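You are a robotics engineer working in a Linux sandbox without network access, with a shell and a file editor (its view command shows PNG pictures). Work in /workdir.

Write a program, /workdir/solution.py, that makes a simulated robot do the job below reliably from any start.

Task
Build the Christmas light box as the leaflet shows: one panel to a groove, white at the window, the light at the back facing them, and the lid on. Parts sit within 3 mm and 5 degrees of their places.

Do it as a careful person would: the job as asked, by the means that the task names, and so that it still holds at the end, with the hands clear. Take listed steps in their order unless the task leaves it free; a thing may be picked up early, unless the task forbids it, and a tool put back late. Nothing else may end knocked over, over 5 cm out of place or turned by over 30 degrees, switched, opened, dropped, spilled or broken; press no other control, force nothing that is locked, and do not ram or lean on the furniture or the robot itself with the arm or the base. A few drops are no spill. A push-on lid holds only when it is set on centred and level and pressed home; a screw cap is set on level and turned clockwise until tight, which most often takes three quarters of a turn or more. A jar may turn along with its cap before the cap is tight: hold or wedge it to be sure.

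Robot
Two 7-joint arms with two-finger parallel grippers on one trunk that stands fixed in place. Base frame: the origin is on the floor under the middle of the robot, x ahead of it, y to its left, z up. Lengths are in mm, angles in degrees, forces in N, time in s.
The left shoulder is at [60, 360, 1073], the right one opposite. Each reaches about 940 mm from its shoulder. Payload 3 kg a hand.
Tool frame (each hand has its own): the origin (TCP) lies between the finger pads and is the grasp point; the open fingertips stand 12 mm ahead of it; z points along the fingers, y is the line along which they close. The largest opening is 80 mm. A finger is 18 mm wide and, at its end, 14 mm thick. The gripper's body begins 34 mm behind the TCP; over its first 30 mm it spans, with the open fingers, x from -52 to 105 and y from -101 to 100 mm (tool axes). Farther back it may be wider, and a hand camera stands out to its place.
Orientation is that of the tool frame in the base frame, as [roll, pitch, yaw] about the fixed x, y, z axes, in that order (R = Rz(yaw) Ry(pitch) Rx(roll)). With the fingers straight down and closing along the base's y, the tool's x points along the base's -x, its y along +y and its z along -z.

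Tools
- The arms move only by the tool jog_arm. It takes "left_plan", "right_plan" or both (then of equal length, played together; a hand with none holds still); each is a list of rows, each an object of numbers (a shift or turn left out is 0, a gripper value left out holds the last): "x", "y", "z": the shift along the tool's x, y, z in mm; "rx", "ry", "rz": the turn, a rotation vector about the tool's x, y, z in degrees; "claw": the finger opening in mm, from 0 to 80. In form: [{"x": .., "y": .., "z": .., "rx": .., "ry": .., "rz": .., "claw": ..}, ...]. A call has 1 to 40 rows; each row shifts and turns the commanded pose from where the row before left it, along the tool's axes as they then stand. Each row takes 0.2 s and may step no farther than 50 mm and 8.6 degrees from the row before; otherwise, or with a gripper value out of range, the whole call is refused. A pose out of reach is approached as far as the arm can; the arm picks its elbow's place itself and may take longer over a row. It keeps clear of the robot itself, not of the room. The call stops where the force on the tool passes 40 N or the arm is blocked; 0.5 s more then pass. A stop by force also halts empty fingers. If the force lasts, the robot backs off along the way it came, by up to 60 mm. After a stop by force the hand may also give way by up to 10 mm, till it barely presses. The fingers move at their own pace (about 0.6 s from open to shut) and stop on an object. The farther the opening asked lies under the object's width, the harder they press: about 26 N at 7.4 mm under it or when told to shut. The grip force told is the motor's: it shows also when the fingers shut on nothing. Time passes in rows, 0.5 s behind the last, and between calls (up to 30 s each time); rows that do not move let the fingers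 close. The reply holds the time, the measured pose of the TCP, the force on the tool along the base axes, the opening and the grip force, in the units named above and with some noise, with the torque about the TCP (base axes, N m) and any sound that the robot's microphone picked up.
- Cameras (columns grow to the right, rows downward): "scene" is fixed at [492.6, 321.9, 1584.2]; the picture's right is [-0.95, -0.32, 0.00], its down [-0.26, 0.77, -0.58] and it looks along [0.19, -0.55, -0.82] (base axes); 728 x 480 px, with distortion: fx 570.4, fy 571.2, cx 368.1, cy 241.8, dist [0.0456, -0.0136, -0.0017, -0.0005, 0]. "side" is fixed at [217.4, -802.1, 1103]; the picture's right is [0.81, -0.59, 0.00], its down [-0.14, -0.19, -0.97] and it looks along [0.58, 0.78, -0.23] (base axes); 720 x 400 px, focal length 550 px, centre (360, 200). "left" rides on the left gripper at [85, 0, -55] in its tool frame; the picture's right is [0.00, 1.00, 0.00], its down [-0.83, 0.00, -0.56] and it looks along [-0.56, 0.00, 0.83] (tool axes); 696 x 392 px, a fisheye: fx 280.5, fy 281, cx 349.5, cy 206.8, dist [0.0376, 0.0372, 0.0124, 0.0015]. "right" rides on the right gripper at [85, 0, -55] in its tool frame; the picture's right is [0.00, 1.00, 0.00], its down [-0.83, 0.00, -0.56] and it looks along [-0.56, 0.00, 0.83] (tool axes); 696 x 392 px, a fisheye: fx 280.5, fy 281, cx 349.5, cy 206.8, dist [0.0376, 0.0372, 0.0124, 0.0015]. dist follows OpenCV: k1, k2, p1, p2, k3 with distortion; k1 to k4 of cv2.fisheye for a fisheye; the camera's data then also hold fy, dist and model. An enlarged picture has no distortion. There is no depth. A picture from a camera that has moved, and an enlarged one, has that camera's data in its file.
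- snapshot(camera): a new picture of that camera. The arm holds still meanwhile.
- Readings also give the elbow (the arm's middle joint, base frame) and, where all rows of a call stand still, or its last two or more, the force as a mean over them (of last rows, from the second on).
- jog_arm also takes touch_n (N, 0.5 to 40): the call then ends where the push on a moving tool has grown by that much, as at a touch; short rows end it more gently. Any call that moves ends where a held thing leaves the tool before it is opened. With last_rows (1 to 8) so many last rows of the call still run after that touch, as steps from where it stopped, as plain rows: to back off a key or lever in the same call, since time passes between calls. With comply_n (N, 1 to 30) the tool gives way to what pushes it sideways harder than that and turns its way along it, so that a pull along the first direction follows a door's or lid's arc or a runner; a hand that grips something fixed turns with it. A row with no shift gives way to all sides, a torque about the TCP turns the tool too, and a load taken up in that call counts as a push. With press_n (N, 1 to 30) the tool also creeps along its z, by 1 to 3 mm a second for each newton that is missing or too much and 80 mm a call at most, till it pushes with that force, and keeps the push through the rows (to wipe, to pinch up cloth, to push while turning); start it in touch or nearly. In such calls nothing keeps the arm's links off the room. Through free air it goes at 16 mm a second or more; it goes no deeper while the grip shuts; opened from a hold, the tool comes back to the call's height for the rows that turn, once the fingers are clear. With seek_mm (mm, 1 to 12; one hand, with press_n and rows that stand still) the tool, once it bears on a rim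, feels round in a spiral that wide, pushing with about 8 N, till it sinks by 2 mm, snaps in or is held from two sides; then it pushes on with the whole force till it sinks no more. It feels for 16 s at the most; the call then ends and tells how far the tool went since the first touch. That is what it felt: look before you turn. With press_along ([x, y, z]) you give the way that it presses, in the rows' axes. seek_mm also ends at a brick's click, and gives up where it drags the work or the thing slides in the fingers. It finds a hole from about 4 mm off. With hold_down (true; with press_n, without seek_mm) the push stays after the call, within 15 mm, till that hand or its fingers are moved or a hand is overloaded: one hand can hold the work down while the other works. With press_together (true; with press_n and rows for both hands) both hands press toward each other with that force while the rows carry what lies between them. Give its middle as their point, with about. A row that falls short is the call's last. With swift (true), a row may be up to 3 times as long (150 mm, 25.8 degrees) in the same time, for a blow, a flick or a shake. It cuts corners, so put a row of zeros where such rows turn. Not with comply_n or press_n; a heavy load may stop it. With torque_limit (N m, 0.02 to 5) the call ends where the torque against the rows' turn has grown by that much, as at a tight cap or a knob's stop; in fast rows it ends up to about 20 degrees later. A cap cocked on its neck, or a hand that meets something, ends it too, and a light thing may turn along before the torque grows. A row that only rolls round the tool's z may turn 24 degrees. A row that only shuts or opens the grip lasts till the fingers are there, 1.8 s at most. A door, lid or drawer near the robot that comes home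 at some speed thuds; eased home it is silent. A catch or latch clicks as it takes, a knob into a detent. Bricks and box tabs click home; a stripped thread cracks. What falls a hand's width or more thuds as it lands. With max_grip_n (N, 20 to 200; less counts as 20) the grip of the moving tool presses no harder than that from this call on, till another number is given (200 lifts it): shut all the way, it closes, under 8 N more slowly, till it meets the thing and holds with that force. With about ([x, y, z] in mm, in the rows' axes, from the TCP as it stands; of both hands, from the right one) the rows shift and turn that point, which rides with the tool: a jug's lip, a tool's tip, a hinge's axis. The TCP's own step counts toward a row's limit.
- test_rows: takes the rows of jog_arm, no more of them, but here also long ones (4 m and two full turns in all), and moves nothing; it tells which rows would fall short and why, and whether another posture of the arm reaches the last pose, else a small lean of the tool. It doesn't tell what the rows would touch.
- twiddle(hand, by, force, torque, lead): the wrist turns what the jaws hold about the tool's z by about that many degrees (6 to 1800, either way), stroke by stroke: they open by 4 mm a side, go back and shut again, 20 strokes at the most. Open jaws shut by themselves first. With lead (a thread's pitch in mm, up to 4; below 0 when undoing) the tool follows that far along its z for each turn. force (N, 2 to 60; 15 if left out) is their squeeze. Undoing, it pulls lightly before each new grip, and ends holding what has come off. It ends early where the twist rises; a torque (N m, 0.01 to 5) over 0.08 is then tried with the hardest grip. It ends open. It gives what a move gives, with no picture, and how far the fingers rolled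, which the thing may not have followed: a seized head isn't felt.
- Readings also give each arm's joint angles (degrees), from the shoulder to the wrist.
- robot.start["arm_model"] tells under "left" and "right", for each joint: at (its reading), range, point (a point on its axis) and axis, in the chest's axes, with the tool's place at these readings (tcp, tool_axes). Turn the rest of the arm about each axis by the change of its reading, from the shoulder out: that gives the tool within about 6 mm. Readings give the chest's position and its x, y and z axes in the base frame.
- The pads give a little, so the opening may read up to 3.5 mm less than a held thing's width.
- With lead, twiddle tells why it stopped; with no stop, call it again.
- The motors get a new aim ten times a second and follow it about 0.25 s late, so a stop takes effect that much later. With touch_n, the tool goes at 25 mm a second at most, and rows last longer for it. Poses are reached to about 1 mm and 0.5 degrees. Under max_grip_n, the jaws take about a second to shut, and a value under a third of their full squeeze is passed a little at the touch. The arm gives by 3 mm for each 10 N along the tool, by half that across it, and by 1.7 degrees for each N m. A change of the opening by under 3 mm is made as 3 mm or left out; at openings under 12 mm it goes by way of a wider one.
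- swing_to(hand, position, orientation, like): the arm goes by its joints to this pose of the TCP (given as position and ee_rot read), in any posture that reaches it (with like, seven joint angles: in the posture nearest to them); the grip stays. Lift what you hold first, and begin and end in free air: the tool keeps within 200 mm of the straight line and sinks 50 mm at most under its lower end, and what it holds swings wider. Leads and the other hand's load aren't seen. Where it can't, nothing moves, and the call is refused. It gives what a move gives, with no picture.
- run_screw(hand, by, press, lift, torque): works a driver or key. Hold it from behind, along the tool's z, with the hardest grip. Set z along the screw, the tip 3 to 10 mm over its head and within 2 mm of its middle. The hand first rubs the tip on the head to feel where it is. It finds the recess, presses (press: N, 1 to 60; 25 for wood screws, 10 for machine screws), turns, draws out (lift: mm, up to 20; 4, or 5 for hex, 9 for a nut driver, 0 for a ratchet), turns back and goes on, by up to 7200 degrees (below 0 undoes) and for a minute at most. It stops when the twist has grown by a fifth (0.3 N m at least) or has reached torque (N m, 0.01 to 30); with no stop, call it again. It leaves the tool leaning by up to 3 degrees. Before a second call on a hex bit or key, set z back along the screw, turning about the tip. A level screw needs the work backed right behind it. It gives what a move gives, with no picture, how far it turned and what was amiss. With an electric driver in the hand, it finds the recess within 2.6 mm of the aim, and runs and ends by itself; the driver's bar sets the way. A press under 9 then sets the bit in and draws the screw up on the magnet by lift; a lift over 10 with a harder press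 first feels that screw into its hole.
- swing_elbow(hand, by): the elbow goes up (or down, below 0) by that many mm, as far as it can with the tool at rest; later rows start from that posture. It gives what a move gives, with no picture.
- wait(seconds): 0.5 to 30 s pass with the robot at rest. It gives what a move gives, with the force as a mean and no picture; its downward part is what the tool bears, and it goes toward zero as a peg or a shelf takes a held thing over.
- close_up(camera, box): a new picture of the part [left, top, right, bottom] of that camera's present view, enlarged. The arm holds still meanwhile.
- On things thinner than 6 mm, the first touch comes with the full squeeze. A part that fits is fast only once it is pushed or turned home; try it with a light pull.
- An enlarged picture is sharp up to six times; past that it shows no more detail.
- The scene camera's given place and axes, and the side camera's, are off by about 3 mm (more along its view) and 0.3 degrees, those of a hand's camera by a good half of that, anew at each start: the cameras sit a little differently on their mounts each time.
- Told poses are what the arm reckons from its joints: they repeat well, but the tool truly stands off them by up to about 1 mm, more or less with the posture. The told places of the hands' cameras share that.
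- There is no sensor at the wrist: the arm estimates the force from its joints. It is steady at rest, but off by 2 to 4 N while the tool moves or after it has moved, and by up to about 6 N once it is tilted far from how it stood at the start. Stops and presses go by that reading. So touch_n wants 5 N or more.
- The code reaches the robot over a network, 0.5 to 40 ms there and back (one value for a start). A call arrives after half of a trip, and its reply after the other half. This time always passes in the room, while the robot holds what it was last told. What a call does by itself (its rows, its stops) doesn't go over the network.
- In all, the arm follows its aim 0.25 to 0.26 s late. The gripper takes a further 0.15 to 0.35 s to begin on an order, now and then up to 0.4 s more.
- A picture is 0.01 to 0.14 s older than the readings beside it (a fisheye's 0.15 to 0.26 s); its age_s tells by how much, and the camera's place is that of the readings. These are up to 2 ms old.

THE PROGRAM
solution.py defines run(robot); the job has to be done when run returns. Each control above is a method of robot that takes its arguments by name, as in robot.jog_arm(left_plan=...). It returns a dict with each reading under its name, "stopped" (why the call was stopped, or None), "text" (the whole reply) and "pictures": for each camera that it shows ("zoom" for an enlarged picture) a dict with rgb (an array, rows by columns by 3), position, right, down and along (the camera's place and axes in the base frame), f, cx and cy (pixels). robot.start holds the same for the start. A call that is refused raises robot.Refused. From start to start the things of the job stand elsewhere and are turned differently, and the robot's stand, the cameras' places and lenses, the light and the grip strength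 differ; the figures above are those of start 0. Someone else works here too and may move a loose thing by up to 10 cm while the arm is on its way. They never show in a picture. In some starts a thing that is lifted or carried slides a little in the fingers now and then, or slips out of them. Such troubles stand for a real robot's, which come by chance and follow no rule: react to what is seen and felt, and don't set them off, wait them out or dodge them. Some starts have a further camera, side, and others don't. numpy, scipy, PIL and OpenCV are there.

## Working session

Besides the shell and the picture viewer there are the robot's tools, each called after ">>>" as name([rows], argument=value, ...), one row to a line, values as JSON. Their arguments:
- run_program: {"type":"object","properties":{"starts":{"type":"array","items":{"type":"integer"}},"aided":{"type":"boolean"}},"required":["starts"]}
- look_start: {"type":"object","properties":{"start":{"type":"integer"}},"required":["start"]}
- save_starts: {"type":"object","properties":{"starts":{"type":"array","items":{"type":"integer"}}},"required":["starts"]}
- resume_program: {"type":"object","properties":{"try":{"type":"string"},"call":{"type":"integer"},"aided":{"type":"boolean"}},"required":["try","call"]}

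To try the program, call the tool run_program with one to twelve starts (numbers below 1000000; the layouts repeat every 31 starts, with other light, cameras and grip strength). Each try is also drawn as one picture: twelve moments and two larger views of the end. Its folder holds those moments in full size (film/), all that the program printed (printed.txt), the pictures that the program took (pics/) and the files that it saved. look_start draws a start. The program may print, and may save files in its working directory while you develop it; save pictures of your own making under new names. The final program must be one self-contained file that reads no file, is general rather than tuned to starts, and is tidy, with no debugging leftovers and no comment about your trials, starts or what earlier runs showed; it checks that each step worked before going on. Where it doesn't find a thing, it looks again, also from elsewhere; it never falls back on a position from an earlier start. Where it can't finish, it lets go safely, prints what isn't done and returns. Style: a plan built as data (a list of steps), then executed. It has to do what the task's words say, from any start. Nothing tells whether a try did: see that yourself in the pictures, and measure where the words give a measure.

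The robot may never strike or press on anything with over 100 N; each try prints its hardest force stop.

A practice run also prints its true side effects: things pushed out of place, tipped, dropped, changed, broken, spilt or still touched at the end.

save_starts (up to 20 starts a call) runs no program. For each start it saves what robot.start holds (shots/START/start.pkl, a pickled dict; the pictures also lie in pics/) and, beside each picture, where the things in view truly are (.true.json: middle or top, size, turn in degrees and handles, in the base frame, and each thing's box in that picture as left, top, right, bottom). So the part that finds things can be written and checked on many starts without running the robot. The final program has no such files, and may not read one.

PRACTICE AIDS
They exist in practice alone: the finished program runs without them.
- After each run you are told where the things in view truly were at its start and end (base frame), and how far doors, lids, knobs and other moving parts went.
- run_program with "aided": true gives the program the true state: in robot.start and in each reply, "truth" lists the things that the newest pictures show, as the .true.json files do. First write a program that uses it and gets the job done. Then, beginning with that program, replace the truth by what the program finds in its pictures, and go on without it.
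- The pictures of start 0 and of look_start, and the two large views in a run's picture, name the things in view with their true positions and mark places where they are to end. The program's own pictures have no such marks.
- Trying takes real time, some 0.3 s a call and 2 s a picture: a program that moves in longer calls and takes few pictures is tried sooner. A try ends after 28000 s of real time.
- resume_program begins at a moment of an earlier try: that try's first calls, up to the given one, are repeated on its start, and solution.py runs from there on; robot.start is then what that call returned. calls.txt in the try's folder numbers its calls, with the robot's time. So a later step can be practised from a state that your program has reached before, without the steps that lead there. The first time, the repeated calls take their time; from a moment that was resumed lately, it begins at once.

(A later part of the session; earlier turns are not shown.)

```bash
cd /workdir; ls; ls dev; wc -l dev/s1.py dev/s2.py dev/s3.py dev/wrap.py; cat dev/mk.sh; cat dev/s1.py
```

```text
dev
pics
runs
shots
solution.py
start0
w
base.py
d2.py
data.py
e1.py
e2.py
e3.py
e4.py
e5.py
e6_body.py
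full.py
head.py
kin.py
l1.py
lay.py
mk.sh
mont.py
ov.py
s1.py
s2.py
s3.py
t1.py
t10.py
t11.py
t12.py
t13.py
t14.py
t15.py
t2.py
t3.py
t4.py
t5.py
t6.py
t7.py
t8.py
t9.py
vis.py
wrap.py
  453 dev/s1.py
  196 dev/s2.py
  379 dev/s3.py
   66 dev/wrap.py
 1094 total
cd /workdir; cat dev/s1.py dev/s2.py dev/s3.py > dev/full.py; cat dev/full.py ${1:-dev/wrap.py} > solution.py; python -c "import solution"; rm -rf __pycache__
"""Builds the Christmas light box: eight panels into their grooves, then the lid.

Lengths are in mm, angles in degrees. A flat pose is (x, y, yaw) on the table. In a thing's
own frame x runs along its width and y towards its back.
"""
from collections import namedtuple
from copy import copy
from itertools import product

import cv2
import numpy as np
from scipy.optimize import linear_sum_assignment
from scipy.spatial.transform import Rotation

# ---------------------------------------------------------------------------- the kit

TABLE_Z = 740.0
RIM_Z = 838.0
HALF_INSIDE = 62.5
PANEL_WIDTH, PANEL_HEIGHT = 124.0, 92.0
PANEL_TOP = 839.0                       # of a panel in its stand
LID_ON_Z = 841.0                        # the lid's top when it sits on the case
SLOTS = (-99.0, -33.0, 33.0, 99.0)      # along a stand
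WORK_AREA = (730, -170), (240, 390)     # middle and half size of the table's part that is searched

# A colour is (ln R/G, ln B/G), less that of the table.
WOOD, RED, PALE = (0.41, -0.15), (1.45, 0.28), (0.23, 0.11)

Panel = namedtuple("Panel", "name colour groove thickness chamfer", defaults=[2.0, 4.0])
PANELS = [                              # the leaflet's order, from the window to the back
    Panel("white snowman", PALE, -45.2),
    Panel("green fir", (-0.55, -0.33), -33.2),
    Panel("red cottage", (1.35, 0.20), -21.2),
    Panel("gold deer", (0.51, -0.95), -9.2),
    Panel("teal forest", (-0.70, 0.09), 2.8),
    Panel("purple mountain", (0.35, 0.48), 14.8),
    Panel("blue sky", (-0.20, 0.65), 26.8),
    Panel("light", PALE, 43.4, 10.0, 1.0),
]


def rectangle(width, depth):
    """The four sides of a rectangle about the origin."""
    corners = np.array([(1, 1), (-1, 1), (-1, -1), (1, -1)]) * (width / 2, depth / 2)
    return np.stack([corners, np.roll(corners, -1, 0)], 1)


def rib_lines():
    """The edges of the ribs' tops, which tell the case's front from its back."""
    lines = []
    for side in (-1, 1):
        root, tip = side * HALF_INSIDE, side * (HALF_INSIDE - 6)
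        for panel in PANELS[:7]:
            near, far = panel.groove + 3.85, panel.groove + 8.15
            lines += [[(root, near), (tip, near)], [(tip, near), (tip, far)], [(tip, far), (root, far)]]
    return np.array(lines)


Shape = namedtuple("Shape", "size top lines colour skirt", defaults=[0])
RIM = Shape((133, 112), RIM_Z, np.vstack([rectangle(133, 112), rectangle(125, 104)]), WOOD)
CASE = RIM._replace(lines=np.vstack([RIM.lines, rib_lines()]))
STAND = Shape((142, 240), 760.0, rectangle(142, 240), WOOD)
LID = Shape((141, 120), 754.0, rectangle(141, 120), RED, 14)

# ---------------------------------------------------------------------------- geometry


def turn(vector):
    return Rotation.from_rotvec(np.asarray(vector, float), degrees=True).as_matrix()


def turn_between(first, second):
    """The rotation vector, in the first frame's axes, that leads to the second."""
    return Rotation.from_matrix(first.T @ second).as_rotvec(degrees=True)


def down(yaw, tilt=0.0):
    """Axes with z downward and x towards yaw; tilt lowers the +x side."""
    return turn([0, 0, yaw]) @ np.diag([1.0, -1.0, -1.0]) @ turn([0, -tilt, 0])


def yaw_of(axes):
    return np.degrees(np.arctan2(axes[1, 0], axes[0, 0]))


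def wrap(angle, period=360.0):
    return (angle + period / 2) % period - period / 2


def on(pose, x, y, z):
    """Points of a thing's own frame in the base frame; everything broadcasts."""
    c, s = np.cos(np.radians(pose[2])), np.sin(np.radians(pose[2]))
    return np.stack(np.broadcast_arrays(pose[0] + c * x - s * y, pose[1] + s * x + c * y, z), -1)


def along_lines(lines, spacing):
    """Evenly spread points on these lines, each with its line's direction."""
    points, directions = [], []
    for start, end in lines:
        length = np.linalg.norm(end - start)
        count = max(1, round(length / spacing))
        points.append(start + np.outer((np.arange(count) + 0.5) / count, end - start))
        directions.append(np.tile((end - start) / length, (count, 1)))
    return np.vstack(points), np.vstack(directions)


# ---------------------------------------------------------------------------- seeing


class View:
    """A picture from the hand's camera, with the hand as it stood."""

    def __init__(self, picture, position, axes, opening):
        self.image = cv2.GaussianBlur(np.asarray(picture["rgb"], np.float32), (0, 0), 0.7)
        self.origin = np.array(picture["position"], float)
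        self.frame = np.array([picture[k] for k in ("right", "down", "along")], float)
        self.focal = np.array([picture["f"], picture.get("fy", picture["f"])])
        self.centre = np.array([picture["cx"], picture["cy"]])
        self.fisheye = picture["dist"] if picture.get("model") == "fisheye" else None
        self.position, self.axes, self.opening = position, axes, opening
        self.clear = np.zeros(self.image.shape[:2], np.uint8)
        self.clear[4:-4, 4:-4] = 1
        if self.fisheye is not None:
            self.clear &= cv2.circle(np.zeros_like(self.clear), self.centre.astype(int), 335, 1, -1)

    def cover(self, outline):
        """Marks the part of the picture that a held thing hides."""
        polygon = [self.project(outline).round().astype(np.int32)]
        cv2.fillPoly(self.clear, polygon, 0)
        cv2.polylines(self.clear, polygon, True, 0, 9)

    def project(self, points):
        ray = (points - self.origin) @ self.frame.T
        if self.fisheye is None:
            scale = 1 / np.maximum(ray[..., 2], 1e-3)
        else:
            radius = np.hypot(ray[..., 0], ray[..., 1]) + 1e-9
            angle = np.arctan2(radius, ray[..., 2])
            scale = angle * np.polyval([*self.fisheye[::-1], 1], angle ** 2) / radius
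        return ray[..., :2] * scale[..., None] * self.focal + self.centre

    def shows(self, points):
        """Whether the points lie in the picture and are not behind the gripper."""
        pixels = np.clip(self.project(points), 0, np.array(self.clear.shape[::-1]) - 1).astype(int)
        inside = self.clear[pixels[..., 1], pixels[..., 0]] > 0
        eye = (self.origin - self.position) @ self.axes
        ray = (points - self.origin) @ self.axes
        hit = eye + ray * ((10 - eye[0]) / np.minimum(ray[..., :1], -1e-6))    # on the fingers' flank
        finger = (hit[..., 2] < 16) & (np.abs(hit[..., 1]) < self.opening / 2 + 20 + np.maximum(0, -hit[..., 2]))
        return inside & ~finger & (hit[..., 2] > -26)

    def read(self, pixels):
        flat = pixels.reshape(-1, pixels.shape[-2], 2).astype(np.float32)
        colours = cv2.remap(self.image, flat, None, cv2.INTER_LINEAR, borderMode=cv2.BORDER_REPLICATE)
        return colours.reshape(*pixels.shape[:-1], 3)

    def colours(self, points):
        return self.read(self.project(points))


def chroma(colours):
    logs = np.log(colours + 2)
    return logs[..., ::2] - logs[..., 1:2]


def likeness(colours, table, colour, spread=0.12):
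    """From 0 to 1: how well these pixels match one of the kit's colours."""
    miss = np.linalg.norm(chroma(colours) - table - colour, axis=-1)
    return np.exp(-0.5 * (miss / (spread + 0.15 * np.linalg.norm(colour))) ** 2)


def kinds(colours, table):
    """How far each pixel belongs to each of the panels rather than to wood, table or the others."""
    known = np.array([panel.colour for panel in PANELS[:7]] + [WOOD, (0, 0)])
    miss = np.linalg.norm((chroma(colours) - table)[..., None, :] - known, axis=-1)
    weights = 1 / ((miss / (0.5 + np.linalg.norm(known, axis=1))) ** 4 + 1e-3)
    return (weights / weights.sum(-1, keepdims=True))[..., [0, 1, 2, 3, 4, 5, 6, 0]]


def level_grid(centre, half, step, z):
    xs, ys = (centre[i] + step * np.arange(-round(half[i] / step), round(half[i] / step) + 1) for i in (0, 1))
    return np.stack(np.broadcast_arrays(xs[:, None], ys, z), -1)


def table_colour(views, centre, half):
    """The chroma of the green table top in this light."""
    grid = level_grid(centre, half, 5, TABLE_Z)
    seen = np.vstack([chroma(view.colours(grid))[view.shows(grid)] for view in views])
    return np.median(seen[(seen[:, 0] < -0.08) & (seen[:, 0] > -0.45) & (seen[:, 1] < 0.05)], 0)


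def table_front(views, table):
    """The x of the table's front edge."""
    grid = level_grid((600, WORK_AREA[0][1]), (150, 300), 3, TABLE_Z)
    green = np.max([likeness(view.colours(grid), table, (0, 0), 0.08) * view.shows(grid) for view in views], 0)
    return grid[np.argmax(green.mean(1) > 0.3), 0, 0]


def search(views, shape, centre, half, yaws, step, table=None):
    """Scores every place within half of centre by how well the shape's top edges fit the views.

    With the table's colour given, the shape's own colour counts as well. Returns the
    best flat pose at each place, and its score.
    """
    reach = round((np.hypot(*shape.size) / 2 + 14) / step)
    grid = level_grid(centre, np.array(half) + reach * step, step, shape.top)
    field, count = np.zeros((*grid.shape[:2], 3), np.float32), np.zeros(grid.shape[:2], np.float32)
    for view in views:
        colours, shown = view.colours(grid), view.shows(grid)
        dx, dy = np.gradient(np.sqrt(colours), axis=(0, 1))
        doubled = np.stack([(dx * dx - dy * dy).sum(-1), 2 * (dx * dy).sum(-1)], -1)   # twice the edge's angle
        strength = np.linalg.norm(doubled, axis=-1, keepdims=True) + 1e-9
        field[..., :2] += doubled / (strength + 0.3 * np.sqrt(strength * step)) * shown[..., None]
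        if table is not None:
            field[..., 2] += likeness(colours, table, shape.colour) * shown
        count += shown
    field /= np.maximum(count, (len(views) + 1) / 2)[..., None]

    points, directions = along_lines(shape.lines, step / 2)
    within, beyond = (along_lines(rectangle(*np.add(shape.size, more)), step / 2)[0] for more in (-6, 16))
    scores = []
    for yaw in yaws:
        kernel = np.zeros((2 * reach + 1, 2 * reach + 1, 3), np.float32)
        normal = 2 * (np.arctan2(directions[:, 1], directions[:, 0]) + np.radians(yaw + 90))
        for channel, spots, weight in ((0, points, np.cos(normal)), (1, points, np.sin(normal)),
                                       (2, within, 0.7), (2, beyond, -0.7)):
            cells = np.round(on((0, 0, yaw), *spots.T, 0) / step).astype(int) + reach
            np.add.at(kernel, (cells[:, 0], cells[:, 1], channel), weight / len(spots))
        scores.append(cv2.matchTemplate(field, kernel, cv2.TM_CCORR))
    poses = grid[reach:-reach, reach:-reach].copy()
    poses[..., 2] = np.asarray(yaws)[np.argmax(scores, 0)]
    return poses.reshape(-1, 3), np.max(scores, 0).ravel()


def nearest_edges(view, points, directions, reach):
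    """For each point of an outline, the picture's strongest edge across it within reach pixels.

    Returns the pixels found, the outline's normals there and a weight from 0 to 1.
    """
    pixels = view.project(points)
    tangents = view.project(points + 0.1 * directions) - pixels
    tangents /= np.linalg.norm(tangents, axis=-1, keepdims=True) + 1e-12
    normals = tangents[:, ::-1] * (1, -1)
    offsets = np.arange(-reach - 1, reach + 1.1, 0.5)
    across = pixels[:, None] + offsets[:, None] * normals[:, None]
    profile = sum(view.read(across + shift * tangents[:, None]) for shift in (-1, 0, 1)) / 3
    slope = np.linalg.norm(profile[:, 2:] - profile[:, :-2], axis=-1)
    before, peak, after = slope[:, :-2], slope[:, 1:-1], slope[:, 2:]
    merit = peak * (peak >= before) * (peak >= after) * np.exp(-(offsets[2:-2] / reach) ** 2)
    best = (np.arange(len(points)), merit.argmax(1))
    bend = np.maximum(2 * peak - before - after, 1e-6)[best]
    offset = offsets[2:-2][best[1]] + 0.25 * np.clip((after - before)[best] / bend, -1, 1)
    weight = np.clip((peak[best] - 2) / 4, 0, 1) * (merit[best] > 0)
    return pixels + offset[:, None] * normals, normals, weight


def adjust(misses, weight, values, guess, doubt):
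    """Robust least squares: brings misses(values), in pixels, to zero near the guess."""
    for scale in (2.0, 1.0, 0.6, 0.6):
        miss = misses(values)
        slopes = np.stack([(misses(values + 1e-3 * unit) - miss) / 1e-3 for unit in np.diag(doubt)], 1)
        weighted = slopes.T * weight / (1 + (miss / scale) ** 2)
        values = values - doubt * np.linalg.solve(weighted @ slopes + np.eye(len(values)),
                                                  weighted @ miss + (values - guess) / doubt)
    return values


# A flat pose, the top's height, its rise in degrees along x and y, and the share of the edges that fit.
Sighting = namedtuple("Sighting", "pose z slant share")


def fit_top(views, shape, pose, z, play=0.3, reaches=(4, 3, 2, 2), slant=(0, 0)):
    """Fits the shape's top edges to the views; the top may be off level by about play degrees.

    Where a view looks at a skirt from outside, the skirt's lower edge stands in for the upper.
    """
    spots, directions = along_lines(shape.lines, 2.0)
    outward = on((0, 0, pose[2] - 90), *directions.T, 0)
    drops = [shape.skirt * (((view.origin - on(pose, *spots.T, z)) * outward).sum(1) > 0) for view in views]
    guess, values = np.array([*pose, z, 0, 0], float), np.array([*pose, z, *slant], float)
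    doubt = np.array([5, 5, 3, 4, play, play])

    def place(v):
        rise = np.radians(v[4:])
        return [on(v, *(spots + drop[:, None] * rise).T, v[3] + spots @ rise - drop) for drop in drops]

    for reach in reaches:
        lines = on((0, 0, values[2]), *directions.T, 0)
        found = [nearest_edges(view, points, lines, reach) for view, points in zip(views, place(values))]
        shown = np.concatenate([view.shows(points) for view, points in zip(views, place(values))])
        weight = np.concatenate([edges[2] for edges in found]) * shown

        def misses(v):
            return np.concatenate([((view.project(points) - pixels) * normals).sum(1)
                                   for view, points, (pixels, normals, _) in zip(views, place(v), found)])

        values = adjust(misses, weight, values, guess, doubt)
    share = (weight * (np.abs(misses(values)) < 0.8)).sum() / max(shown.sum(), 0.3 * len(shown))
    return Sighting(values[:3], values[3], values[4:], share)


def track(views, shape, pose, half=10, swing=4):
    """Finds the shape near where it was last seen. The camera's mount is not exact, so three heights are tried."""
    sightings = []
    for z in shape.top + np.array([-3, 0, 3]):
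        poses, scores = search(views, shape._replace(top=z), pose, (half, half),
                               pose[2] + np.arange(-swing, swing + 0.1), 0.7)
        sightings.append(fit_top(views, shape, poses[scores.argmax()], z))
    return max(sightings, key=lambda sighting: sighting.share)


def find(views, shape, table, count=1):
    """Up to count things of this shape anywhere in the work area, as flat poses."""
    poses, scores = search(views, shape, *WORK_AREA, np.arange(-180, 0, 2), 2, table)
    found = []
    while len(found) < count and scores.max() > 0.55:
        pose = poses[scores.argmax()]
        found.append(fit_top(views, shape, pose, shape.top).pose)
        scores[np.linalg.norm(poses[:, :2] - pose[:2], axis=1) < min(shape.size)] = 0
    return found


def face_front(view, rim):
    """Turns a sighting of the rim so that its front is the window's side, as the ribs show; or None."""
    ribs = RIM._replace(top=rim.z, lines=rib_lines())
    poses = [rim.pose, rim.pose + (0, 0, 180)]
    scores = [search([view], ribs, pose, (0.5, 0.5), [pose[2]], 0.5)[1].max() for pose in poses]
    return rim._replace(pose=poses[np.argmax(scores)]) if np.ptp(scores) > 0.2 else None


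def slot_contents(views, stand, slot, table):
    """For each panel, how much of its colour stands in this slot."""
    face = on(stand, np.arange(-60, 61, 3)[:, None], slot, np.arange(764, PANEL_TOP, 3)).reshape(-1, 3)
    normal = on((0, 0, stand[2]), 0, 1, 0)
    frontal = [view.shows(face) * ((face - view.origin) @ normal / ((face - view.origin) ** 2).sum(1)) ** 2
               for view in views]
    colours = np.vstack([view.colours(face) for view in views])
    return np.average(kinds(colours, table), 0, np.concatenate(frontal) + 1e-15)


def edge_brightness(views, stand, slot):
    """The brightness of the darkest line along the top of what stands in this slot."""
    tops = on(stand, np.arange(-55, 56, 3), slot + np.arange(-6, 7)[:, None], PANEL_TOP)
    return min(np.median(np.concatenate([view.colours(top)[view.shows(top)] for view in views])) for top in tops)


def groove_filling(view, case, panel, table):
    """How much of the groove's length shows the panel's top edge, level with the rim."""
    strips = on(case.pose, np.arange(-54, 55, 2), panel.groove + np.arange(-3, 3.1, 0.5)[:, None], case.z - 1)
    return kinds(view.colours(strips), table)[..., PANELS.index(panel)].mean(1).max()


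def box_outline(view, centre, axes, size):
    """The edges that bound a box in this view, as lines in the box's own frame."""
    corners = np.array([(x, y, z) for x in (-.5, .5) for y in (-.5, .5) for z in (-.5, .5)]) * size
    pixels = view.project(centre + corners @ axes.T).astype(np.float32)
    hull = corners[cv2.convexHull(pixels, returnPoints=False).ravel()]
    return np.stack([hull, np.roll(hull, -1, 0)], 1)


def strip_end(view, end, inner, across):
    """The first sharp change of colour on the way out from inner past the strip's end.

    Where the strip only gets brighter and goes on, a shadow ends, not the strip.
    Returns the pixel, the way's direction and whether there is such a change.
    """
    tip, root, left, right = view.project(np.array([end, inner, end - across / 2, end + across / 2]))
    way = (tip - root) / np.linalg.norm(tip - root)
    offsets = np.arange(-60, 40, 0.5)
    path = tip + offsets[:, None] * way
    half = np.linalg.norm(right - left) / 2
    lanes = np.array([-half - 3, *np.linspace(-0.5, 0.5, 5) * half, half + 3])
    colours = view.read(path + lanes[:, None, None] * way[::-1] * (1, -1)) + 6
    middle = colours[1:-1].mean(0)
    brightness = np.linalg.norm(middle, axis=1)
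    hue, shade = middle / brightness[:, None], np.log(brightness)
    ridge = np.linalg.norm(middle - colours[::6], axis=-1).min(0) / brightness
    at = np.arange(9, len(path) - 15)
    rise = shade[at + 3] - shade[at - 3]
    shadow = (rise > 0) * np.clip((ridge[at + 7] + ridge[at + 11] + ridge[at + 15]) / 0.3, 0, 1)
    sharp = np.clip(np.sign(rise) * (1.5 * rise - (shade[at + 9] - shade[at - 9]) / 2), 0, np.abs(rise))
    tint = np.maximum(np.linalg.norm(hue[at + 3] - hue[at - 3], axis=1) - 0.15 * rise * shadow, 0)
    change = np.hypot(tint, 0.5 * sharp * (1 - shadow))
    change /= max(0.05, 4 * np.median(change[:60])) * (1 + (offsets[at] / 35) ** 2)
    first = np.argmax(change > 1)
    peak = first + change[first:first + 7].argmax()
    return path[at[peak]], way, change[peak] > 1


# The middle of a held thing's top, and its axes, in the hand's frame.
Hold = namedtuple("Hold", "top axes")


def fit_held_panel(view, panel, gripped, last):
    """Fits the outline of the held panel, which the hand's camera sees edge-on as a strip.

    gripped is the hold that the hand took, last the one that was last seen. The strip's sides
    give the panel's place across; its ends, the far top corner and the near foot, tell how the
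    panel lies between the pads. Returns the hold now, and the share of the sides that fits.
    """
    top, axes = view.position + view.axes @ gripped.top, view.axes @ gripped.axes
    slid, turned_by = (last.top - gripped.top) @ gripped.axes, turn_between(gripped.axes, last.axes)
    size = np.array([PANEL_WIDTH, panel.thickness, PANEL_HEIGHT])
    doubt = np.array([1.5, 2, 4, 1, 2, 1, 0.03, 0.3])      # shift, turn, thickness (share), blur (pixels)
    ends = np.array([(-0.5, 0, -0.5), (0.5, 0, 0.5 - panel.chamfer / PANEL_HEIGHT)]) * size
    corner = np.array([0.5, 0, -0.5]) * size

    def pose(v):
        turned = axes @ turn(v[3:6])
        return top + axes @ v[:3] + turned[:, 2] * size[2] / 2, turned

    def place(v, spots):
        middle, turned = pose(v)
        return middle + spots * (1, 1 + v[6], 1) @ turned.T

    def sides(v):
        lines = box_outline(view, *pose(v), size)
        spots, directions = along_lines(lines[lines[:, 0, 1] == lines[:, 1, 1]], 0.25)
        rows = view.project(place(v, spots))[:, 1] // 2
        keep = (np.diff(rows, prepend=0) != 0) & (np.linalg.norm(spots[:, None] - ends, axis=2).min(1) > 12)
        return spots[keep], directions[keep]

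    def contrast(v):
        pixels = view.project(place(v, sides(v)[0]))
        return np.minimum(np.linalg.norm(view.read(pixels + (1, 0)) - view.read(pixels - (1, 0)), axis=1), 25).mean()

    values = max((np.array([slid[0], y, slid[2] + z, lean, turned_by[1], 0, 0, 0]) for y in np.arange(-3.6, 3.7, 0.2)
                  for z in (-3, 0, 3, 7) for lean in (-0.5, 0, 0.5)), key=contrast)
    values[2] = slid[2]
    for reach in (5, 4, 3, 2, 2):
        spots, directions = sides(values)
        pixels, normals, weight = nearest_edges(view, place(values, spots), directions @ pose(values)[1].T, reach)
        tips = [strip_end(view, *place(values, np.array([end, corner])), axes[:, 1] * panel.thickness) for end in ends]

        def misses(v):
            beside = ((view.project(place(v, spots)) - pixels) * normals).sum(1)
            beyond = [(pixel - tip[0]) @ tip[1] for pixel, tip in zip(view.project(place(v, ends)), tips)]
            return np.append(beside + v[7] * np.sign(normals[:, 0] * spots[:, 1]), np.divide(beyond, 20))

        trust = [400 * (tip[2] and reach < 5) for tip in tips]
        values = adjust(misses, np.append(0.1 * weight, trust), values, np.zeros(8), doubt)
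    view.cover(place(values, box_outline(view, *pose(values), size)[:, 0]))
    share = np.mean(weight * (np.abs(misses(values)[:len(spots)]) < 1))
    return Hold(gripped.top + gripped.axes @ values[:3], gripped.axes @ turn(values[3:6])), share


def fit_held_lid(view, pose, z, table):
    """Fits the lid in the hand: first to the border of what is red, then to the picture's own edges."""
    red = copy(view)
    red.image = np.dstack([cv2.GaussianBlur(np.float32(100 * likeness(view.image, table, RED)), (0, 0), 1.5)] * 3)
    starts = [Sighting(pose, z, (0, 0), 0)] + [fit_top([red], LID, pose, z - sag, 2, (24, 16, 8, 4)) for sag in (0, 4, 8)]
    return max((fit_top([view], LID, start.pose, start.z, 2, (3, 2, 2), start.slant) for start in starts),
               key=lambda sighting: sighting.share)
```

```bash
cd /workdir; cat dev/s2.py
```

```text
# ---------------------------------------------------------------------------- the arms

SHOULDER = np.array([60.0, -360.0, 1073.0])     # of the right arm, which does the work
TOUCH = 8                                       # N; a push that ends a careful move


class Setback(Exception):
    """A step did not work out. It is tried again after a fresh look at the table."""


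def spare_reach(position, axes):
    """How much farther the right arm could still stretch in this pose."""
    wrist = position - 207 * axes[:, 2] - SHOULDER
    ahead = wrist @ axes[:, 2]
    return 719.4 - np.hypot(np.sqrt(wrist @ wrist - ahead ** 2) - 88, ahead)


def wrist_yaw(position, axes):
    """The hand's yaw, counted on from the middle of the gap in the last joint's range; and that middle."""
    gap = np.degrees(np.arctan2(*(position - SHOULDER)[1::-1])) + 45
    return gap + (yaw_of(axes) - gap) % 360, gap


def reaches(position, axes, spare):
    yaw, gap = wrist_yaw(position, axes)
    return spare_reach(position, axes) >= spare and abs(yaw - gap - 180) <= 158 - spare / 2


def within_reach(position, axes, spare=10):
    """The pose, drawn towards the shoulder where the arm is too short for it."""
    back = (SHOULDER - position) * (1, 1, 0)
    return position + back / np.linalg.norm(back) * max(0, spare - spare_reach(position, axes)), axes


class Arm:
    def __init__(self, robot, side):
        self.robot, self.side = robot, side
        self.read(robot.start)

    def read(self, reply):
        self.position = np.array(reply[f"{self.side}_position"], float)
        self.axes = Rotation.from_euler("xyz", reply[f"{self.side}_ee_rot"], degrees=True).as_matrix()
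        self.opening = reply[f"{self.side}_width"]

    def jog(self, rows, **options):
        """Plays the rows; returns why they were stopped, or None."""
        for first in range(0, len(rows), 40):
            try:
                reply = self.robot.jog_arm(**{f"{self.side}_plan": rows[first:first + 40]}, **options)
            except self.robot.Refused as refusal:
                raise Setback(f"a move was refused ({refusal})") from refusal
            self.read(reply)
            if reply["stopped"]:
                return reply["stopped"]
        return None

    def rows(self, way, step, swing):
        """Rows through these poses, of at most step mm and swing degrees each."""
        rows, position, axes = [], self.position, self.axes
        for goal, goal_axes in way:
            shift, twist = goal - position, turn_between(axes, goal_axes)
            count = int(max(np.linalg.norm(shift) / step, np.linalg.norm(twist) / swing)) + 1
            for done in range(count):
                row = np.append(shift @ axes @ turn(twist * done / count), twist) / count
                rows.append(dict(zip(("x", "y", "z", "rx", "ry", "rz"), row.tolist())))
            position, axes = goal, goal_axes
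        return rows

    def move(self, *way, step=40, swing=8, claw=None, **options):
        rows = self.rows(way, step, swing) + [{"x": 0}]
        if claw is not None:
            rows[0]["claw"] = claw
        stop = self.jog(rows, **options)
        if stop:
            raise Setback(stop)
        if np.linalg.norm(self.position - way[-1][0]) > 6:
            raise Setback("the hand did not get to its place")

    def feel(self, *way, step=4, swing=2, force=TOUCH):
        """Moves slowly until the hand meets something; tells whether it did."""
        return bool(self.jog(self.rows(way, step, swing), touch_n=force))

    def travel(self, position, axes, height, step=40, claw=None):
        """Rises to height, crosses over, turning the way round that the wrist allows, and comes down."""
        ends = [(self.position, self.axes), (position, axes)]
        marks = np.array([[*place[:2], max(place[2], height), wrist_yaw(place, frame)[0],
                           *turn_between(down(yaw_of(frame)), frame)] for place, frame in ends])
        change = marks[1] - marks[0]
        count = int(max(np.linalg.norm(change[:3]) / (step - 2), np.linalg.norm(change[3:]) / 7.5)) + 1
        way = [(mark[:3], down(mark[3]) @ turn(mark[4:])) for mark in np.linspace(*marks, count + 1)]
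        self.move(*(within_reach(*pose, 4) for pose in way), (position, axes), step=step, claw=claw)

    def rise(self, height, **options):
        self.move(within_reach(np.append(self.position[:2], max(height, self.position[2])), self.axes, 1), **options)

    def holding(self, top, axes):
        """The hold on a thing that is now at this place, with these axes."""
        return Hold((top - self.position) @ self.axes, self.axes.T @ axes)

    def grip(self, opening):
        self.jog([{"claw": opening}])

    def look(self, box=None):
        """A picture from the hand's camera; with a box, that part of it enlarged."""
        if box is None:
            picture = self.robot.snapshot(camera=self.side)["pictures"][self.side]
        else:
            picture = self.robot.close_up(camera=self.side, box=box)["pictures"]["zoom"]
        return View(picture, self.position, self.axes, self.opening)


# ---------------------------------------------------------------------------- poses of the hand

TILT = 10                   # of the hand on a panel: gains reach and shows the camera the panel's near edge
ROLL = 4                    # of a panel on its way in, so that one corner enters first
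PANEL_GRIP_Z = 830.0
KNOB_GRIP_Z, KNOB_WIDTH = 767.0, 21.0
CLEAR_Z = 900.0             # the empty hand passes over everything at this height
CARRY_Z = 950.0             # and a held panel at this
RELEASE_Z = 854.0           # the fingertips stay just over the rim and the other panels
STRIP_BOX = [150, 0, 546, 392]      # the part of the picture with the held panel and the case
PANEL_HOLD = Hold(turn([0, TILT, 0])[:, 2] * (PANEL_GRIP_Z - PANEL_TOP), turn([0, TILT, 0]))

# Where the hand takes a thing: x, y, z and yaw in the thing's frame, the hand's tilt, the width between the fingers.
Grip = namedtuple("Grip", "x y z yaw tilt width")
CASE_GRIPS = [Grip(x, y, 832, yaw + flip, 0, width) for flip in (0, 180)
              for x, y, yaw, width in [(0, -54, 0, 4), (0, 54, 0, 4), (-61.5, -3, 90, 10), (61.5, -3, 90, 10)]]


def panel_grip(panel, slot):
    return Grip(0, slot, PANEL_GRIP_Z, 0, TILT, panel.thickness)


def hand_on(pose, grip, above=0):
    return on(pose, grip.x, grip.y, grip.z + above), down(pose[2] + grip.yaw, grip.tilt)


def hand_holding(hold, top, axes):
    """The hand's pose that brings the held thing's top to this place, with these axes."""
    hand = axes @ hold.axes.T
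    return top - hand @ hold.top, hand


def over_groove(case, rim, groove, hold, inset, height, roll):
    """The hand's pose with the panel's near bottom corner inset from the wall and at height over the rim."""
    axes = down(case[2], roll)
    corner = on(case, HALF_INSIDE - inset, groove, rim + height)
    return hand_holding(hold, corner - axes @ (PANEL_WIDTH / 2, 0, PANEL_HEIGHT), axes)


def case_in_reach(case, panels, spare):
    """Whether these panels and the lid can be put in place with the case standing so."""
    poses = [over_groove(case, RIM_Z, panel.groove, PANEL_HOLD, 0, height, roll)
             for panel in panels[:1] + panels[-1:] for height, roll in ((18, ROLL), (-70, 0))]
    return all(reaches(*pose, spare) for pose in poses + [(on(case, 0, 0, CLEAR_Z), down(180))])


def panels_in_reach(stand, grips, spare):
    return all(reaches(*hand_on(stand, grip, above), spare) for grip in grips for above in (0, CARRY_Z - grip.z))


def corners(pose, size):
    return on(pose, *rectangle(*size)[:, 0].T, 0)


def clearance(first, second):
    """How far apart two footprints, each a flat pose and a size, are at least."""
    gaps = []
    for (pose, size), other in ((first, second), (second, first)):
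        spots = ((corners(*other) - (*pose[:2], 0)) @ down(pose[2]))[:, :2]
        gaps.append(np.maximum(spots.min(0), -spots.max(0)) - np.divide(size, 2))
    return np.max(gaps)


def plan_slide(thing, grips, others, turns, suits, front):
    """The shortest slide over the table to a pose that suits, as the poses on the way and a grip; or None.

    The thing keeps off the others, stays well behind the table's front edge and comes no
    nearer to the leaflet.
    """
    pose, size = thing.footprint
    back = corners(pose, size)[:, 0].max() + 4
    needed = [(other.footprint, min(5, clearance(thing.footprint, other.footprint) - 1)) for other in others]
    shifts = np.array(list(product(range(-160, 1, 5), range(-70, 71, 5), turns)))
    for shift in shifts[np.linalg.norm(shifts * (1, 1.3, 1.5), axis=1).argsort()]:
        path = np.linspace(pose, pose + shift, 7)
        if path[-1, 0] < front + min(size) / 4 or not suits(path[-1]):
            continue
        if all(corners(place, size)[:, 0].max() <= back
               and all(clearance((place, size), other) >= gap for other, gap in needed) for place in path[::-1]):
            usable = [grip for grip in grips if all(reaches(*hand_on(place, grip), 8) for place in path)]
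            if usable:
                return path, max(usable, key=lambda grip: spare_reach(*hand_on(pose, grip)))
    return None
```

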